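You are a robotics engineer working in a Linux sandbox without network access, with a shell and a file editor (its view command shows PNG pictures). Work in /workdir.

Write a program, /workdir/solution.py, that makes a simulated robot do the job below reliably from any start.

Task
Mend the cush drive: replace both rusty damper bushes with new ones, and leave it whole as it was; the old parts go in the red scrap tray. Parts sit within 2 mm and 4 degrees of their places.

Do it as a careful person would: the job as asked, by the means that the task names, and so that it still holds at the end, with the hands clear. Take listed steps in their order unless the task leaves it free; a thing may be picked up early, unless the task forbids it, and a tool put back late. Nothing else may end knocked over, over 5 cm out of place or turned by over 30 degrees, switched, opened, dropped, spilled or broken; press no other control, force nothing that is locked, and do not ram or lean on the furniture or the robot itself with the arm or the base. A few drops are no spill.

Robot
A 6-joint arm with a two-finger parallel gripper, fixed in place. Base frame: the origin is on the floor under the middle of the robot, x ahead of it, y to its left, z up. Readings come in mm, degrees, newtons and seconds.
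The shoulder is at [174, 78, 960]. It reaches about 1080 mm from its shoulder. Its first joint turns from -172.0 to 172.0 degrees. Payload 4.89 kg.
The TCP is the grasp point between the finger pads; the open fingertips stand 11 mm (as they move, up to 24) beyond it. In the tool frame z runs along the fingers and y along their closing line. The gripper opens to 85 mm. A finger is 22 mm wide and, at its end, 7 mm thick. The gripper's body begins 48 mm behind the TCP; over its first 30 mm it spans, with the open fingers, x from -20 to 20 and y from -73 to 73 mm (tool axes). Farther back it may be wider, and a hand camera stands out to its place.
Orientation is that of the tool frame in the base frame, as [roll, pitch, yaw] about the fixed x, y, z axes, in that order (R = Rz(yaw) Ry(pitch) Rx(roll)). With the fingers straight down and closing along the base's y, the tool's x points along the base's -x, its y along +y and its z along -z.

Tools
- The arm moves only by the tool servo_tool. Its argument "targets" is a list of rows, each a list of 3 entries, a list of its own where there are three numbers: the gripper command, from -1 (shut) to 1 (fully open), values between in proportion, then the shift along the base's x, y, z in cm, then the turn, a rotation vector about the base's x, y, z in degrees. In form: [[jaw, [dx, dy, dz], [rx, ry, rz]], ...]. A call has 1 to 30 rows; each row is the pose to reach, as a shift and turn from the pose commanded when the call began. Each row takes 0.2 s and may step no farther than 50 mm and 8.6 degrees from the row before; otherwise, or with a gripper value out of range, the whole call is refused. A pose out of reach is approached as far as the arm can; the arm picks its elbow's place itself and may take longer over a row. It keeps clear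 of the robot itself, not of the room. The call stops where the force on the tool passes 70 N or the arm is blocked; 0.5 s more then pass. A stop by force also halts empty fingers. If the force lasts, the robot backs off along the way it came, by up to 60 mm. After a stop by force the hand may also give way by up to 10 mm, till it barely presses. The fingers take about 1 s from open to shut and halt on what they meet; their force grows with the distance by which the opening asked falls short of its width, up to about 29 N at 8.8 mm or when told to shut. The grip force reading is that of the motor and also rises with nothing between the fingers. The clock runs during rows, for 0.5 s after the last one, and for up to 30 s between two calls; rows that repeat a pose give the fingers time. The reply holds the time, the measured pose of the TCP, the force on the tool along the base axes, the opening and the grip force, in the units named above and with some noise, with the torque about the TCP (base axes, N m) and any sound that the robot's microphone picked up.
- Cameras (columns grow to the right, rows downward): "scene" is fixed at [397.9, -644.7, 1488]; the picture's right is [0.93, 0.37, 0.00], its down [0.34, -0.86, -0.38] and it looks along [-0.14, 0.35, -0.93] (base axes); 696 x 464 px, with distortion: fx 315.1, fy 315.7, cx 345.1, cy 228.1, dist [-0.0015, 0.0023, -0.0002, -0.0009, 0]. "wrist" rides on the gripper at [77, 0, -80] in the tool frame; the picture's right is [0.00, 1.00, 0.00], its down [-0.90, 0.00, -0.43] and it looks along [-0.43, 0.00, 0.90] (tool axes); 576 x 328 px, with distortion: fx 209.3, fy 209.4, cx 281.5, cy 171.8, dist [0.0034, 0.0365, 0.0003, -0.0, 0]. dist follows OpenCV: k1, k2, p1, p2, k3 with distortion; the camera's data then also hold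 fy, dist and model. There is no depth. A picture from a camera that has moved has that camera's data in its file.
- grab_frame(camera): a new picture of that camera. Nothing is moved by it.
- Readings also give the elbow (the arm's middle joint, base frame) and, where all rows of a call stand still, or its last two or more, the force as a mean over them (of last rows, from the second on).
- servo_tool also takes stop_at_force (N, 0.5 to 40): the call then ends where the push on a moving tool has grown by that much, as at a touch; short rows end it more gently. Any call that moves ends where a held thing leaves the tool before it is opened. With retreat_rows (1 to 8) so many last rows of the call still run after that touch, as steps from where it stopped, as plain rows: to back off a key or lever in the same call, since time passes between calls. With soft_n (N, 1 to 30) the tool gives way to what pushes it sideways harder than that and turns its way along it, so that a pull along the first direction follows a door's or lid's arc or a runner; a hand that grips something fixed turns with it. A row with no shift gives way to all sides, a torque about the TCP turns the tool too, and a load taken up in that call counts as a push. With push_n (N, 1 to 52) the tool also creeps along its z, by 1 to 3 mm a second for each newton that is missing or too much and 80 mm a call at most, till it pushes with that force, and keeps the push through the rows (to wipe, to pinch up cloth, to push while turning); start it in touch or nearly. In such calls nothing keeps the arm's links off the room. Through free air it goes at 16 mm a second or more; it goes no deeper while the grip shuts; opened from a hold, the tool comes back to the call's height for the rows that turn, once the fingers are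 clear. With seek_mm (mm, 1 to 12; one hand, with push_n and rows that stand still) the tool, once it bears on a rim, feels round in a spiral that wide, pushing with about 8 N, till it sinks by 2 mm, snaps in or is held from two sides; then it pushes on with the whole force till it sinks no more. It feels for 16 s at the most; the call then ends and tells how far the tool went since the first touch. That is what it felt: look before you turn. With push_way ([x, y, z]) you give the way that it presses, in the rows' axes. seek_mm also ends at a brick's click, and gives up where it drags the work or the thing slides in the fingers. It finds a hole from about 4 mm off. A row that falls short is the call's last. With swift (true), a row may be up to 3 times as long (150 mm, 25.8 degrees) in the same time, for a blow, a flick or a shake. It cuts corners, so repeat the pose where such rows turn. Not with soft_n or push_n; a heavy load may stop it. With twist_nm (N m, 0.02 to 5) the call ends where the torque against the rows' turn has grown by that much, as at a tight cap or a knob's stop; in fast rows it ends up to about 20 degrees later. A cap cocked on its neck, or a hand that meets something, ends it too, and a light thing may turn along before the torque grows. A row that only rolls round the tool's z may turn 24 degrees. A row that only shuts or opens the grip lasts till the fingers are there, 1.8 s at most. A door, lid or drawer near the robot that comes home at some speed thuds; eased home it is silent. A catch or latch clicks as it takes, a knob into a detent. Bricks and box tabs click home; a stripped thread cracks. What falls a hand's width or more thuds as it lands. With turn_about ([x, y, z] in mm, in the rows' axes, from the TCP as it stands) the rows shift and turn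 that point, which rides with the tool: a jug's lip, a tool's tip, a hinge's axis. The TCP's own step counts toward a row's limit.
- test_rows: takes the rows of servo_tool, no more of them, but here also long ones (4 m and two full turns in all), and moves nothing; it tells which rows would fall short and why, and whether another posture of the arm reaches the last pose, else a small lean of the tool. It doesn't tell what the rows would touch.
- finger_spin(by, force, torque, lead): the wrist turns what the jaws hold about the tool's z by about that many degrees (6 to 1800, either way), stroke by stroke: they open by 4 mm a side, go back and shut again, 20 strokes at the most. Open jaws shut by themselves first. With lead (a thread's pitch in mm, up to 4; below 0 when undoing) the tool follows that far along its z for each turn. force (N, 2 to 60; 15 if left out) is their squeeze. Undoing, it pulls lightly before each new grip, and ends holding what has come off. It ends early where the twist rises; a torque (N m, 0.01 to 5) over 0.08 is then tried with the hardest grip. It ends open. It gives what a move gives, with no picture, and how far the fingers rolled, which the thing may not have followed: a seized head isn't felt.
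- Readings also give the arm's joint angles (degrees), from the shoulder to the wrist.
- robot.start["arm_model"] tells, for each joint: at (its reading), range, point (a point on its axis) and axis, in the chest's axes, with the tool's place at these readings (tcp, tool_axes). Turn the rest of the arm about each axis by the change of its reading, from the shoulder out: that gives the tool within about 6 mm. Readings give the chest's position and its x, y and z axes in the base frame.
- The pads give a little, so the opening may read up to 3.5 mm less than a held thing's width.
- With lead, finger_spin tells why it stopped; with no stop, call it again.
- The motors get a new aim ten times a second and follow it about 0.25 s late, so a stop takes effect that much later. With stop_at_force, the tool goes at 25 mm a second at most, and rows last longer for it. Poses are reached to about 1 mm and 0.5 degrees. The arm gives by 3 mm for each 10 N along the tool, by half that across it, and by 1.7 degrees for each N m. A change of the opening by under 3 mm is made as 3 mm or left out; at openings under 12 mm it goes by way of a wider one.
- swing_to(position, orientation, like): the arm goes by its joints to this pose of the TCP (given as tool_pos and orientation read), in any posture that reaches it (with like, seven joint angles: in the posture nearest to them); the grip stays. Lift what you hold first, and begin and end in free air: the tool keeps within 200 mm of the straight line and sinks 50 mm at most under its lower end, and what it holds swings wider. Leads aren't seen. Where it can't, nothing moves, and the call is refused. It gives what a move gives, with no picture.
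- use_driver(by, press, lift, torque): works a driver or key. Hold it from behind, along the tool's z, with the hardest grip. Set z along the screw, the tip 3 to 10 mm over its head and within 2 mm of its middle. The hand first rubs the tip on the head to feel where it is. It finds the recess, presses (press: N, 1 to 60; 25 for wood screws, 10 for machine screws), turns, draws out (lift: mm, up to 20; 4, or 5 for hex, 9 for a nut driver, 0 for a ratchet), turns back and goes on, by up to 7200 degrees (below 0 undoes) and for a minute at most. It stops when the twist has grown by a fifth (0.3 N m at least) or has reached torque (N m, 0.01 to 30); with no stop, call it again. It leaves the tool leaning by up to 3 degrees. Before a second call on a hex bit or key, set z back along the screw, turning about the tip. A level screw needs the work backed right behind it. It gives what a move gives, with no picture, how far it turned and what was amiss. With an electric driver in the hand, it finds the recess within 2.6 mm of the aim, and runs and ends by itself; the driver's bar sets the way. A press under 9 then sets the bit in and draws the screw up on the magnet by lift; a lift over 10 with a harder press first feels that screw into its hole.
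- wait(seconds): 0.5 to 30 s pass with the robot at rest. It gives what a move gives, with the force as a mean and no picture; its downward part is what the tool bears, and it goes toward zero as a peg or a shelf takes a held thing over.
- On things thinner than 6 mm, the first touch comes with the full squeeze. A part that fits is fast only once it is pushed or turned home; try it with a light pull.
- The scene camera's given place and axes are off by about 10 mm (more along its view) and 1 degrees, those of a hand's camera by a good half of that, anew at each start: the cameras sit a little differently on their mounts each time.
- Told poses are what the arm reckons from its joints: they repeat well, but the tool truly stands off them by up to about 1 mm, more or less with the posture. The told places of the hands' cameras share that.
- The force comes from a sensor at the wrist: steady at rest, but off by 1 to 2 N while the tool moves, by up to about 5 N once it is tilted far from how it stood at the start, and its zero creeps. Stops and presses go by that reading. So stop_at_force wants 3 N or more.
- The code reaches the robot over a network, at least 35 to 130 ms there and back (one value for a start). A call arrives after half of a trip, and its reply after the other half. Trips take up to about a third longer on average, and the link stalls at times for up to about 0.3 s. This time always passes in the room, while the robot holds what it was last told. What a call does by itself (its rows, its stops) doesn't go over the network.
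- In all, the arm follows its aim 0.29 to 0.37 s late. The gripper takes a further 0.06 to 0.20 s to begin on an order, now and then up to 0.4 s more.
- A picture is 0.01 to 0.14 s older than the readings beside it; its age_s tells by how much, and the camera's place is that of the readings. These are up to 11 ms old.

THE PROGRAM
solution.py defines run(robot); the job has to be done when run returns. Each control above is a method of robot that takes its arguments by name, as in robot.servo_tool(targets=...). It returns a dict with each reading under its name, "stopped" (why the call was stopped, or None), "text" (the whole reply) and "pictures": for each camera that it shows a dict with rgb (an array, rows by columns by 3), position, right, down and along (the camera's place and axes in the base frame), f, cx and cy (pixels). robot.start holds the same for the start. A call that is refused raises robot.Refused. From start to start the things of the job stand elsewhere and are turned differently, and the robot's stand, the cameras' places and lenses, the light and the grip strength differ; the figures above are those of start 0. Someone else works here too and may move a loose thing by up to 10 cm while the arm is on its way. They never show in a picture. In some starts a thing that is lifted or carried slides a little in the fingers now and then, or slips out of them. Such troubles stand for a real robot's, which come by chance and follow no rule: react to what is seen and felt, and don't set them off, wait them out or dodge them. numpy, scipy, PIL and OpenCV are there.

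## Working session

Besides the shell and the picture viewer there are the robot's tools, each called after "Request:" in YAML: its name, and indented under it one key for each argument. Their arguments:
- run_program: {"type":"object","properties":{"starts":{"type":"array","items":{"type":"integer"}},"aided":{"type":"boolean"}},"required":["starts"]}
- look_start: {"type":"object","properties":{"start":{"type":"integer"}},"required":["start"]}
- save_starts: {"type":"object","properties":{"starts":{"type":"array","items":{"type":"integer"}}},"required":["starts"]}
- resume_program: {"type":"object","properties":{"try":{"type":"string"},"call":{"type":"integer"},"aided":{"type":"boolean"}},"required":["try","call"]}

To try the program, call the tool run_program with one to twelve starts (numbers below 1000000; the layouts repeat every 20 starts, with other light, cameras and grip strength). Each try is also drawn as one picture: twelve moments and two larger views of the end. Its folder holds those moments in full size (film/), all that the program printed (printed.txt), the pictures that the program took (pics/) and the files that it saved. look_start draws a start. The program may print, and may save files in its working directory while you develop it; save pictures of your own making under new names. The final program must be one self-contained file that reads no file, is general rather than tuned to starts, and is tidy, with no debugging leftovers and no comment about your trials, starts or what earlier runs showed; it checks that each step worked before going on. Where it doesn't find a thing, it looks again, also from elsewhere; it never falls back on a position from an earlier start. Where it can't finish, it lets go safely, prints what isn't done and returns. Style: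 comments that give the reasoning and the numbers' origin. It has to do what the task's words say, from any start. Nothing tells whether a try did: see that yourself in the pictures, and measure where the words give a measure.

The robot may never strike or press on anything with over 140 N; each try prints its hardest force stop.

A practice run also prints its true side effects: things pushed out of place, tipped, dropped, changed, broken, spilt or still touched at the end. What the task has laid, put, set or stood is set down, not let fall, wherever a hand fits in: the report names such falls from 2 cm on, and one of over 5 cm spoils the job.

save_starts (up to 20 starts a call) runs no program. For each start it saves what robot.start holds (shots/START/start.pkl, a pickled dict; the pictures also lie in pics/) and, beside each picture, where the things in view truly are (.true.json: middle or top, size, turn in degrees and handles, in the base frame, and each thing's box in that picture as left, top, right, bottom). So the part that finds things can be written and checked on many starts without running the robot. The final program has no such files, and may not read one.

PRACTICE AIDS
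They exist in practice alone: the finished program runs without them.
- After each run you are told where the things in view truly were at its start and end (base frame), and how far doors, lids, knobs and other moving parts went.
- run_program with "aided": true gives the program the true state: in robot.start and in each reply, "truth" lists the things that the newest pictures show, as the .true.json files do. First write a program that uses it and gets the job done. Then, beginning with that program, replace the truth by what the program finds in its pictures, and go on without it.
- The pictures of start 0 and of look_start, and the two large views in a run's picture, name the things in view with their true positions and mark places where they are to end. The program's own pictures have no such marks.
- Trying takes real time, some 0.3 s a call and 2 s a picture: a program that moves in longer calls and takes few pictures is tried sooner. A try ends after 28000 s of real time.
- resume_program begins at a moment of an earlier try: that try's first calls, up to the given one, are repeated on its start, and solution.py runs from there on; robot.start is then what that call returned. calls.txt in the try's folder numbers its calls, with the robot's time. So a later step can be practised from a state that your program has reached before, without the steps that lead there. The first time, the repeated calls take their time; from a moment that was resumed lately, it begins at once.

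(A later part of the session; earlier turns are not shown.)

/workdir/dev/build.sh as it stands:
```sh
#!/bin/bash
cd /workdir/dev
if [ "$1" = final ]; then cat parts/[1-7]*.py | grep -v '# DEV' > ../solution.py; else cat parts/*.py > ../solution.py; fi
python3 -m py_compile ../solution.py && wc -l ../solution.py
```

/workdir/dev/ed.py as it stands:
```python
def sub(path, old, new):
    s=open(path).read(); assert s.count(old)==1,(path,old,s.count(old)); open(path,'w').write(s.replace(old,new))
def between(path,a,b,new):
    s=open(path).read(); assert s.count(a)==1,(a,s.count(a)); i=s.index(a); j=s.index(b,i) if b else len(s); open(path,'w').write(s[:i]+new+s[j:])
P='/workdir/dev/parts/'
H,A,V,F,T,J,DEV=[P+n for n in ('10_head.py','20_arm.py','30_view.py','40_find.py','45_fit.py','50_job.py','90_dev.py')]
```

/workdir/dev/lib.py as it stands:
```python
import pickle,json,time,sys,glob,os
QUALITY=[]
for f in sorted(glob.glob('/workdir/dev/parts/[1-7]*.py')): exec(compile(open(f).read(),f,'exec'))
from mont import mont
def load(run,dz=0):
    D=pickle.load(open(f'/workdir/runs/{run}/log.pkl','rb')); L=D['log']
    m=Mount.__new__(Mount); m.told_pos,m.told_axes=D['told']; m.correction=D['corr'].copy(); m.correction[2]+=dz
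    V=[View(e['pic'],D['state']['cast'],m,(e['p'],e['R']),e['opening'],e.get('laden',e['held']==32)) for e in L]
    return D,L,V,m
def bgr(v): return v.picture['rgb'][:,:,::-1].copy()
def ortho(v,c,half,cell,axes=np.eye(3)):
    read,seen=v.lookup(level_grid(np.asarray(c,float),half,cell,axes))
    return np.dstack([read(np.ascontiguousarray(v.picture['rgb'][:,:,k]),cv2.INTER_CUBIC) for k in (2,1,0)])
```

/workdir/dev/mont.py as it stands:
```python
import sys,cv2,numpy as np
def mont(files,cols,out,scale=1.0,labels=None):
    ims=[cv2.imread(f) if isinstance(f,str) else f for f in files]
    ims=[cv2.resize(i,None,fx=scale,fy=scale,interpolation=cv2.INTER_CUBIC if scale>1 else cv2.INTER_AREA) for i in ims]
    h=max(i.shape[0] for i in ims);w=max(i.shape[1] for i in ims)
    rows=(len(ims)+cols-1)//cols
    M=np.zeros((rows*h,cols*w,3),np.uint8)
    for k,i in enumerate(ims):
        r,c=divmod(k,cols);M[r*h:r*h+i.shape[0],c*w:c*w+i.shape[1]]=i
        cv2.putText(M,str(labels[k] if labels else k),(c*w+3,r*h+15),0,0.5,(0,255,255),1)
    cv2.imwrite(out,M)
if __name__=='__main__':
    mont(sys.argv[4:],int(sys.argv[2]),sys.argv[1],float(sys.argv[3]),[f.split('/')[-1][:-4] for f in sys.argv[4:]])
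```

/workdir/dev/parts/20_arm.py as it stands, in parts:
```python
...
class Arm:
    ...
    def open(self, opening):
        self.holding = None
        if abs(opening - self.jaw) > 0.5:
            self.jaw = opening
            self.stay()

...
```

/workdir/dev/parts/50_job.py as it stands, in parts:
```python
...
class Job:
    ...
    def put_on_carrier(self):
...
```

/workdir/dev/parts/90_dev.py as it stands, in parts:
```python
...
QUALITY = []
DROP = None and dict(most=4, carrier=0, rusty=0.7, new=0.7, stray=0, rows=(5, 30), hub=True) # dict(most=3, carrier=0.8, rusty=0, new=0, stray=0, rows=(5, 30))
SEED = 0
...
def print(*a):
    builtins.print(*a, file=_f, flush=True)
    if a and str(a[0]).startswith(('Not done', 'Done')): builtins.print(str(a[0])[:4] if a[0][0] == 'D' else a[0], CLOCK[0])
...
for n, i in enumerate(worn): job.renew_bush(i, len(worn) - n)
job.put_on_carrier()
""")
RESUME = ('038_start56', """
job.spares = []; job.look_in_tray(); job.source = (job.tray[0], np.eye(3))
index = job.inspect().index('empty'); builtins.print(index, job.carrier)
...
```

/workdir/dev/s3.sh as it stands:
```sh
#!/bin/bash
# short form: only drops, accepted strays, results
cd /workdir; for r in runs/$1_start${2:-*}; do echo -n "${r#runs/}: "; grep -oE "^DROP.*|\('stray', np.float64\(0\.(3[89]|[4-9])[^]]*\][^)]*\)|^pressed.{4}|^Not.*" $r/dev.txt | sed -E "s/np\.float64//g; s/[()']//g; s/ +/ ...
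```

```bash
cd /workdir; dev/s3.sh 039; grep -E "^(park|carrier|stand|lower)" runs/039_start56/dev.txt | head; grep -oE "\('stray'[^]]*\][^)]*\)" runs/039_start56/dev.txt | sed -E "s/np\.float64//g; s/[()']//g" | head -20
```

```text
039_start56: pressed -3.;stray 0.81 0.97 [35 -828 780] 9 99;stray 0.38 0.21 [685 -754 779] 55 -98;stray 0.41 0.65 [109 -798 755] 93 80;pressed -3.;stray 0.46 0.85 [111 -799 755] 87 -98;pressed -3.;stray 0.61 0.79 [220 -721 753] 1 153;pressed -0.;
carrier [-375.  -141.6   53.9] 0.0 0.30745009911117194
park [  20. -862.  739.] 6.0
lower [-0.  -0.3 -0.4]
carrier [-390.1 -177.1   54.4] 0.0 0.25355246094943595
stand [ 182. -724.  770.] 60.0 135.0
lower [-0.4  0.1 -5.4]
stand [ 206. -709.  770.] 0.5747017911264783 135.0
lower [ 0.1 -0.5 -6.2]
carrier [-390.1 -177.2   54. ] 0.0 0.24603538502891809
carrier [ -0.2   0.3 116.2] 0.0 0.2558617257090674
stray, 0.31, 1.0, [413.3, -646.9, 817.2], 65, 83
stray, 0.29, 0.36, [162.3, -899.0, 750.9], 100, 84
stray, 0.21, 0.99, [497.7, -864.6, 792.0], 73, 23
stray, 0.31, 0.97, [344.7, -869.0, 767.9], 69, -20
stray, 0.36, 0.2, [249.5, -891.3, 758.8], 77, -80
stray, 0.29, 0.98, [293.6, -873.0, 757.1], 80, -85
stray, 0.29, 0.01, [629.7, -618.4, 765.5], 67, -93
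stray, 0.28, 0.96, [502.1, -856.6, 755.7], 72, -78
stray, 0.23, 0.39, [587.2, -607.2, 758.4], 95, -17
stray, 0.21, 0.5, [590.3, -640.3, 754.7], 85, -29
stray, 0.3, 0.64, [356.3, -486.4, 753.5], 75, -91
stray, 0.33, 0.02, [630.8, -620.8, 767.2], 74, -98
stray, 0.36, 0.55, [124.5, -799.8, 767.3], 86, -96
stray, 0.2, 0.06, [221.5, -842.6, 767.6], 72, -81
stray, 0.28, 1.0, [127.3, -887.3, 756.2], 80, -84
stray, 0.81, 0.97, [35.1, -828.8, 780.0], 9, 99
stray, 0.31, 0.94, [342.5, -858.7, 791.2], 71, -22
stray, 0.21, 0.99, [120.0, -982.0, 755.4], 89, 1
stray, 0.32, 0.06, [756.4, -741.5, 779.9], 60, 10
stray, 0.37, 0.0, [761.7, -751.9, 755.9], 71, -86
```

```bash
cd /workdir/dev; python3 - <<'EOF'
from ed import *
sub(DEV,'''job.put_on_carrier()
""")
def resumed''','''job.put_on_carrier()
""")
RESUME = None
def resumed''')
sub(DEV,"DROP = None and dict(most=4, carrier=0, rusty=0.7, new=0.7, stray=0, rows=(5, 30), hub=True)","DROP = dict(most=3, carrier=0, rusty=0.6, new=0.8, stray=0, rows=(3, 24))")
EOF
cd ..; dev/build.sh
```

```text
1635 ../solution.py
```

Request:
run_program:
  starts: [55,65,66,67,68,69]
  aided: true

```text
start 55: the program ran to its end; ended at 580 s after 301 calls; force stops 0; side effects: none; picture: runs/040_start55/film.png
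truly, at the start (base frame, mm): damper bush middle [639.0, -77.0, 755.0], turned 114.0 degrees; damper bush middle [645.0, 46.0, 755.0], turned -138.0 degrees; sprocket carrier middle [535.0, 210.0, 829.0], turned -90.0 degrees; cush scrap top [498.0, -4.0, 744.0], turned 121.0 degrees; steel plate middle [468.0, 418.0, 750.0], turned -69.0 degrees; pressure plate middle [612.0, 418.0, 760.0], turned -80.0 degrees; plate rest middle [540.0, 488.0, 744.0], turned -90.0 degrees; red scrap tray middle [498.0, -4.0, 753.0], turned 121.0 degrees; steel plate middle [468.0, 558.0, 750.0], turned -83.0 degrees
truly, at the end (base frame, mm): damper bush middle [549.0, -9.0, 760.0], turned 81.0 degrees; damper bush middle [565.0, 239.0, 807.0], turned -90.0 degrees; damper bush middle [645.0, 46.0, 755.0], turned -138.0 degrees; damper bush middle [505.0, 180.0, 807.0], turned -90.0 degrees; sprocket carrier middle [712.0, 257.0, 767.0], turned -90.0 degrees; rusty damper bush middle [565.0, 180.0, 807.0], turned -90.0 degrees; rusty damper bush middle [516.0, -9.0, 759.0], turned -51.0 degrees; cush scrap top [499.0, -4.0, 744.0], turned 121.0 degrees; red scrap tray middle [499.0, -4.0, 753.0], turned 121.0 degrees; cush drive leaflet middle [878.0, 45.0, 873.0], turned -97.0 degrees
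Not done: changing the bushes, putting the carrier back on; a new bush wouldn't go home. 578.0

start 65: the program ran to its end; ended at 1632 s after 824 calls; force stops 0; side effects: none; picture: runs/040_start65/film.png
truly, at the start (base frame, mm): damper bush middle [362.0, 664.0, 755.0], turned -18.0 degrees; damper bush middle [440.0, 559.0, 755.0], turned 132.0 degrees; sprocket carrier middle [230.0, 668.0, 829.0], turned -45.0 degrees; cush scrap top [288.0, 498.0, 744.0], turned -84.0 degrees; steel plate middle [35.0, 768.0, 750.0], turned -24.0 degrees; red scrap tray middle [288.0, 498.0, 753.0], turned -84.0 degrees
truly, at the end (base frame, mm): damper bush middle [362.0, 664.0, 755.0], turned -18.0 degrees; damper bush middle [230.0, 710.0, 807.0], turned -45.0 degrees; damper bush middle [463.0, 623.0, 755.0], turned -153.0 degrees; damper bush middle [230.0, 626.0, 807.0], turned -45.0 degrees; sprocket carrier middle [464.0, 431.0, 767.0], turned -45.0 degrees; rusty damper bush middle [297.0, 519.0, 759.0], turned 21.0 degrees; rusty damper bush middle [188.0, 668.0, 807.0], turned -45.0 degrees; cush scrap top [288.0, 498.0, 744.0], turned -84.0 degrees; cush drive leaflet middle [542.0, 785.0, 873.0], turned -59.0 degrees; red scrap tray middle [288.0, 498.0, 753.0], turned -84.0 degrees; pressure plate middle [137.0, 870.0, 760.0], turned -35.0 degrees
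SLIP carry 32.0 call 102 [ 210. -109.   80.] from [ 210. -109.   31.]
SLIP carry 32.0 call 612 [ 318. -141.   69.] from [ 318. -141.   32.]
SLIP carry 32.0 call 821 [231. -42.  85.] from [ 250. -123.   31.]
Not done: changing the bushes, putting the carrier back on; a new bush wouldn't go home. 1630.6

start 66: the program ran to its end; ended at 2124 s after 1167 calls; force stops 0; side effects: none; picture: runs/040_start66/film.png
truly, at the start (base frame, mm): damper bush middle [283.0, 500.0, 755.0], turned -175.0 degrees; damper bush middle [639.0, 526.0, 755.0], turned 54.0 degrees; sprocket carrier middle [194.0, 633.0, 829.0], turned -45.0 degrees; cush scrap top [471.0, 424.0, 744.0], turned -46.0 degrees; red scrap tray middle [471.0, 424.0, 753.0], turned -46.0 degrees; cush drive leaflet middle [465.0, 796.0, 873.0], turned -34.0 degrees
truly, at the end (base frame, mm): damper bush middle [286.0, 498.0, 755.0], turned -175.0 degrees; damper bush middle [194.0, 675.0, 807.0], turned -45.0 degrees; damper bush middle [639.0, 526.0, 755.0], turned 54.0 degrees; damper bush middle [194.0, 591.0, 807.0], turned -45.0 degrees; sprocket carrier middle [401.0, 600.0, 767.0], turned -45.0 degrees; rusty damper bush middle [487.0, 440.0, 759.0], turned 1.0 degrees; rusty damper bush middle [152.0, 633.0, 807.0], turned -45.0 degrees; cush scrap top [471.0, 424.0, 744.0], turned -46.0 degrees; red scrap tray middle [471.0, 424.0, 753.0], turned -46.0 degrees
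SLIP carry 32.0 call 104 [  88. -133.   81.] from [  88. -133.   31.]
Not done: changing the bushes, putting the carrier back on; a bush is missing. 2122.4

start 67: the program ran to its end; ended at 751 s after 380 calls; force stops 0; side effects: none; picture: runs/040_start67/film.png
truly, at the start (base frame, mm): damper bush middle [818.0, 59.0, 755.0], turned 95.0 degrees; damper bush middle [648.0, 160.0, 755.0], turned 66.0 degrees; sprocket carrier middle [735.0, 310.0, 829.0], turned -90.0 degrees; cush scrap top [768.0, -58.0, 744.0], turned -92.0 degrees
truly, at the end (base frame, mm): sprocket carrier middle [735.0, 310.0, 829.0], turned -90.0 degrees; rusty damper bush middle [741.0, -57.0, 759.0], turned -50.0 degrees; rusty damper bush middle [789.0, -61.0, 759.0], turned -48.0 degrees; cush scrap top [768.0, -58.0, 744.0], turned -92.0 degrees; steel plate middle [668.0, 518.0, 750.0], turned -69.0 degrees; pressure plate middle [812.0, 518.0, 760.0], turned -80.0 degrees; plate rest middle [740.0, 588.0, 744.0], turned -90.0 degrees; cush drive leaflet middle [1029.0, 116.0, 873.0], turned -91.0 degrees; steel plate middle [668.0, 658.0, 750.0], turned -83.0 degrees; steel plate middle [812.0, 658.0, 750.0], turned -55.0 degrees; red scrap tray middle [768.0, -58.0, 753.0], turned -92.0 degrees
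Done 750.9

start 68: the program ran to its end; ended at 691 s after 345 calls; force stops 0; side effects: none; picture: runs/040_start68/film.png
truly, at the start (base frame, mm): damper bush middle [346.0, -611.0, 755.0], turned 117.0 degrees; damper bush middle [238.0, -565.0, 755.0], turned 154.0 degrees; sprocket carrier middle [510.0, -585.0, 829.0], turned -180.0 degrees; cush scrap top [130.0, -600.0, 744.0], turned -1.0 degrees; red scrap tray middle [130.0, -600.0, 753.0], turned -1.0 degrees
truly, at the end (base frame, mm): sprocket carrier middle [510.0, -585.0, 829.0], turned 180.0 degrees; rusty damper bush middle [132.0, -573.0, 759.0], turned -135.0 degrees; rusty damper bush middle [132.0, -624.0, 759.0], turned -127.0 degrees; cush scrap top [130.0, -600.0, 744.0], turned -1.0 degrees; steel plate middle [718.0, -518.0, 750.0], turned -159.0 degrees; pressure plate middle [718.0, -662.0, 760.0], turned -170.0 degrees; cush drive leaflet middle [385.0, -859.0, 873.0], turned -175.0 degrees; plate rest middle [788.0, -590.0, 744.0], turned -180.0 degrees; steel plate middle [858.0, -518.0, 750.0], turned -173.0 degrees; steel plate middle [858.0, -662.0, 750.0], turned -145.0 degrees; red scrap tray middle [130.0, -600.0, 753.0], turned -1.0 degrees
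Done 691.0

start 69: the program ran to its end; ended at 189 s after 123 calls; force stops 0; side effects: none; picture: runs/040_start69/film.png
truly, at the start (base frame, mm): damper bush middle [793.0, 16.0, 755.0], turned 118.0 degrees; damper bush middle [830.0, -202.0, 755.0], turned -159.0 degrees; damper bush middle [605.0, 180.0, 807.0], turned -90.0 degrees; sprocket carrier middle [635.0, 210.0, 829.0], turned -90.0 degrees; cush scrap top [595.0, 36.0, 744.0], turned 94.0 degrees
truly, at the end (base frame, mm): damper bush middle [665.0, 240.0, 807.0], turned -90.0 degrees; damper bush middle [830.0, -202.0, 755.0], turned -159.0 degrees; damper bush middle [605.0, 180.0, 807.0], turned -90.0 degrees; sprocket carrier middle [787.0, 51.0, 772.0], turned -116.0 degrees; rusty damper bush middle [665.0, 180.0, 807.0], turned -90.0 degrees; rusty damper bush middle [605.0, 240.0, 807.0], turned -90.0 degrees; cush scrap top [575.0, 15.0, 744.0], turned 81.0 degrees; cush drive leaflet middle [963.0, 116.0, 873.0], turned -86.0 degrees; red scrap tray middle [575.0, 15.0, 753.0], turned 81.0 degrees; pressure plate middle [712.0, 418.0, 760.0], turned -80.0 degrees
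SLIP carry 42.0 call 52 [  35. -134.  195.] from [ -0.  -0. 116.]
Not done: taking off the sprocket carrier, changing the bushes, putting the carrier back on; the carrier wasn't found with its boss upward. 187.0
```

```bash
cd /workdir; dev/s3.sh 040; cat > dev/moved.py <<'EOF'
import pickle,numpy as np,glob,sys
for r in sorted(glob.glob(f'/workdir/runs/{sys.argv[1]}_*')):
    L=pickle.load(open(r+'/log.pkl','rb'))['log']; last={}
    for i,e in enumerate(L):
        for t in e['truth'] or []:
            if 'leaflet' in t['name'] or t['name'] in ('red scrap tray','plate rest','pressure plate'):
                c=np.array(t['centre'])
                if t['name'] in last and np.linalg.norm(c-last[t['name']])>2.5: print(r[-11:],t['name'],i,e['tag'],c-last[t['name']])
                last[t['name']]=c
EOF
python3 dev/moved.py 040
```

```text
040_start55: DROP 32 [renew];pressed -4.;stray 0.62 0.79 [563 102 753] 1 87;DROP 32 [renew];pressed -4.;stray 0.61 0.72 [551 -10 757] 78 -8;pressed -3.;stray 0.64 0.73 [552 -10 756] 78 -8;pressed -4.;stray 0.63 0.72 [552 -10 757] 77 -7;pressed -4.;stray 0.62 0.73 [552 -10 756] 76 -7;pressed -3.;stray 0.63 0.72 [552 -9 757] 78 -7;pressed -4.;stray 0.63 0.73 [551 -10 757] 77 -7;pressed -4.;Not done: changing the bushes putting the carrier back on; a new bush wouldnt go home.;stray 0.64 0.73 [552 -10 756] 78 -7;
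040_start65: pressed -3.;stray 0.65 0.75 [439 559 755] 1 -170;pressed -4.;stray 0 0.86 [533 543 755] 6 -171;DROP 32 [renew];pressed -4.;stray 0.43 1 [230 712 783] 4 -112;stray 0.76 0.97 [463 433 780] 11 -87;stray 0.57 0.86 [585 504 755] 9 -138;DROP 32 [renew];pressed -3.;stray 0.42 1 [229 712 783] 4 -81;stray 0.76 0.97 [465 432 780] 9 -134;stray 0.56 0.82 [547 527 755] 5 -111;pressed -3.;stray 0.43 1 [229 713 783] 5 -94;stray 0.77 0.97 [463 433 780] 10 -75;stray 0.58 0.84 [548 525 755] 10 166;DROP 32 [renew];pressed -4.;Not done: changing the bushes putting the carrier back on; a new bush wouldnt go home.;stray 0.58 0.85 [479 545 755] 6 -153;
040_start66: pressed -3.;stray 0.82 0.98 [400 601 779] 5 -68;stray 0.81 0.99 [401 600 779] 2 -153;stray 0.81 0.99 [401 600 779] 3 -97;stray 0.65 0.85 [286 498 753] 1 14;stray 0.65 0.81 [286 498 753] 1 -138;stray 0.39 0.18 [543 659 758] 95 -129;stray 0.82 0.99 [402 600 780] 6 -167;stray 0.38 0.16 [54 892 753] 68 45;stray 0 0.98 [404 601 780] 15 -162;stray 0.67 0.85 [286 498 754] 2 -122;stray 0.82 0.98 [400 602 779] 8 -68;stray 0.38 0.19 [543 658 758] 86 52;stray 0.82 1 [401 600 779] 2 -113;stray 0 1 [193 676 783] 3 -119;Not done: changing the bushes putting the carrier back on; a bush is missing.;
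040_start67: DROP 32 [renew];pressed -3.;stray 0.61 0.77 [615 148 753] 1 -130;DROP 32 [renew];pressed -4.;stray 0.65 0.78 [630 133 753] 3 154;DROP 32 [renew];pressed -4.;stray 0.62 0.78 [632 132 754] 2 -131;pressed 0.4;pressed 0.0;
040_start68: DROP 32 [scrap];DROP 32 [renew];pressed -3.;stray 0.64 0.78 [347 -610 755] 5 153;DROP 32 [renew];pressed -4.;stray 0.54 0.85 [365 -667 759] 7 -161;pressed 0.4;pressed 0.1;
040_start69: Not done: taking off the sprocket carrier changing the bushes putting the carrier back on; the carrier wasnt found with its boss upward.;
040_start69 red scrap tray 19 look_down_on [-20. -21.   0.]
040_start69 cush drive leaflet 19 look_down_on [6. 1. 0.]
040_start69 cush drive leaflet 26 look_round [3. 0. 0.]
```

```bash
cd /workdir/dev; python3 - <<'EOF'
from lib import *
D,L,V,m=load('040_start69')
print([(i,e['tag']) for i,e in enumerate(L)][17:24],len(L))
print([t for t in L[21]['truth'] if 'carrier' in t['name'] or t['name']=='damper bush'])
mont([bgr(V[i]) for i in (19,21)],2,'m.png',1.2)
EOF
grep -B6 -A2 "left the tool" ../runs/040_start69/dev.txt | cut -c1-150
```

```text
[(17, 'sight'), (18, 'sight'), (19, 'look_down_on'), (20, 'look_down_on'), (21, 'look_down_on'), (22, 'look_round'), (23, 'look_round')] 47
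[{'name': 'damper bush', 'centre': [807.0, 1.0, 756.0], 'size': [32.0, 32.0, 31.0], 'yaw': 106.0, 'tilt': 0, 'foot_top_z': [740.0, 771.0]}, {'name': 'damper bush', 'centre': [665.0, 240.0, 807.0], 'size': [32.0, 32.0, 31.0], 'yaw': -90.0, 'tilt': 0, 'foot_top_z': [792.0, 823.0]}, {'name': 'damper bush', 'centre': [830.0, -202.0, 755.0], 'size': [32.0, 32.0, 31.0], 'yaw': -159.0, 'tilt': 0, 'foot_top_z': [740.0, 771.0]}, {'name': 'damper bush', 'centre': [605.0, 180.0, 807.0], 'size': [32.0, 32.0, 31.0], 'yaw': -90.0, 'tilt': 0, 'foot_top_z': [792.0, 823.0]}, {'name': 'sprocket carrier', 'centre': [787.0, 51.0, 772.0], 'size': [152.0, 152.0, 54.0], 'yaw': -116.0, 'tilt': 160, 'foot_top_z': [711.0, 834.0]}]
[view 17 sight call 47]
 48 shut_on n=1  p=[635.1, 209.8, 859.9] o=[179.8, 0.2, 179.9] F=[-0.1, 0.9, 0.1] w=42.0 g=33.3  
   q [(0.84, 1.0, [-0.0])]
[view 18 sight call 49]
park [ 719. -111.  740.] 26.0
 51 carry n=10  p=[635.6, 209.5, 934.9] o=[179.8, 0.2, 179.9] F=[0.2, 0.4, -5.6] w=42.0 g=33.4  
 52 carry n=9  p=[669.7, 75.8, 935.3] o=[179.6, 0.2, -180.0] F=[-0.1, 0.2, 0.3] w=0.0 g=8.6 stopped in row 8: the held thing left the tool; the comman
 53 open n=1  p=[669.7, 75.6, 935.3] o=[179.7, 0.3, 179.9] F=[-0.3, 0.6, 0.3] w=14.0 g=0.2  
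 54 look_down_on n=4  p=[669.8, 75.6, 1039.6] o=[179.7, 0.3, 179.9] F=[0.0, 0.3, -0.2] w=14.0 g=0.1  
```

View /workdir/dev/m.png

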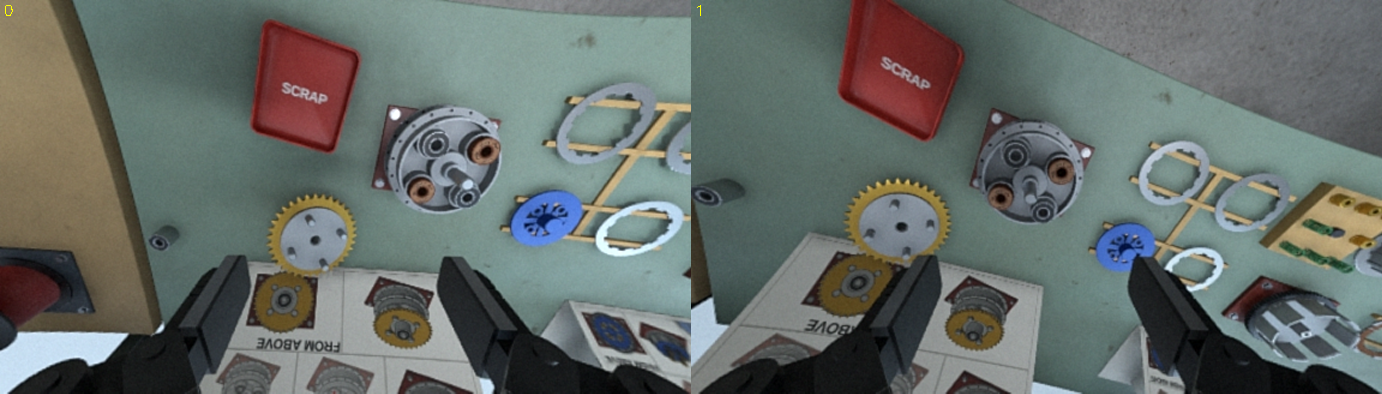

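```bash
cd /workdir && wc -l dev/parts/* && cat dev/build.sh
```

```text
   96 dev/parts/10_head.py
  151 dev/parts/20_arm.py
  195 dev/parts/30_view.py
  144 dev/parts/40_find.py
  142 dev/parts/45_fit.py
  772 dev/parts/50_job.py
  135 dev/parts/90_dev.py
 1635 total
#!/bin/bash
cd /workdir/dev
if [ "$1" = final ]; then cat parts/[1-7]*.py | grep -v '# DEV' > ../solution.py; else cat parts/*.py > ../solution.py; fi
python3 -m py_compile ../solution.py && wc -l ../solution.py
```

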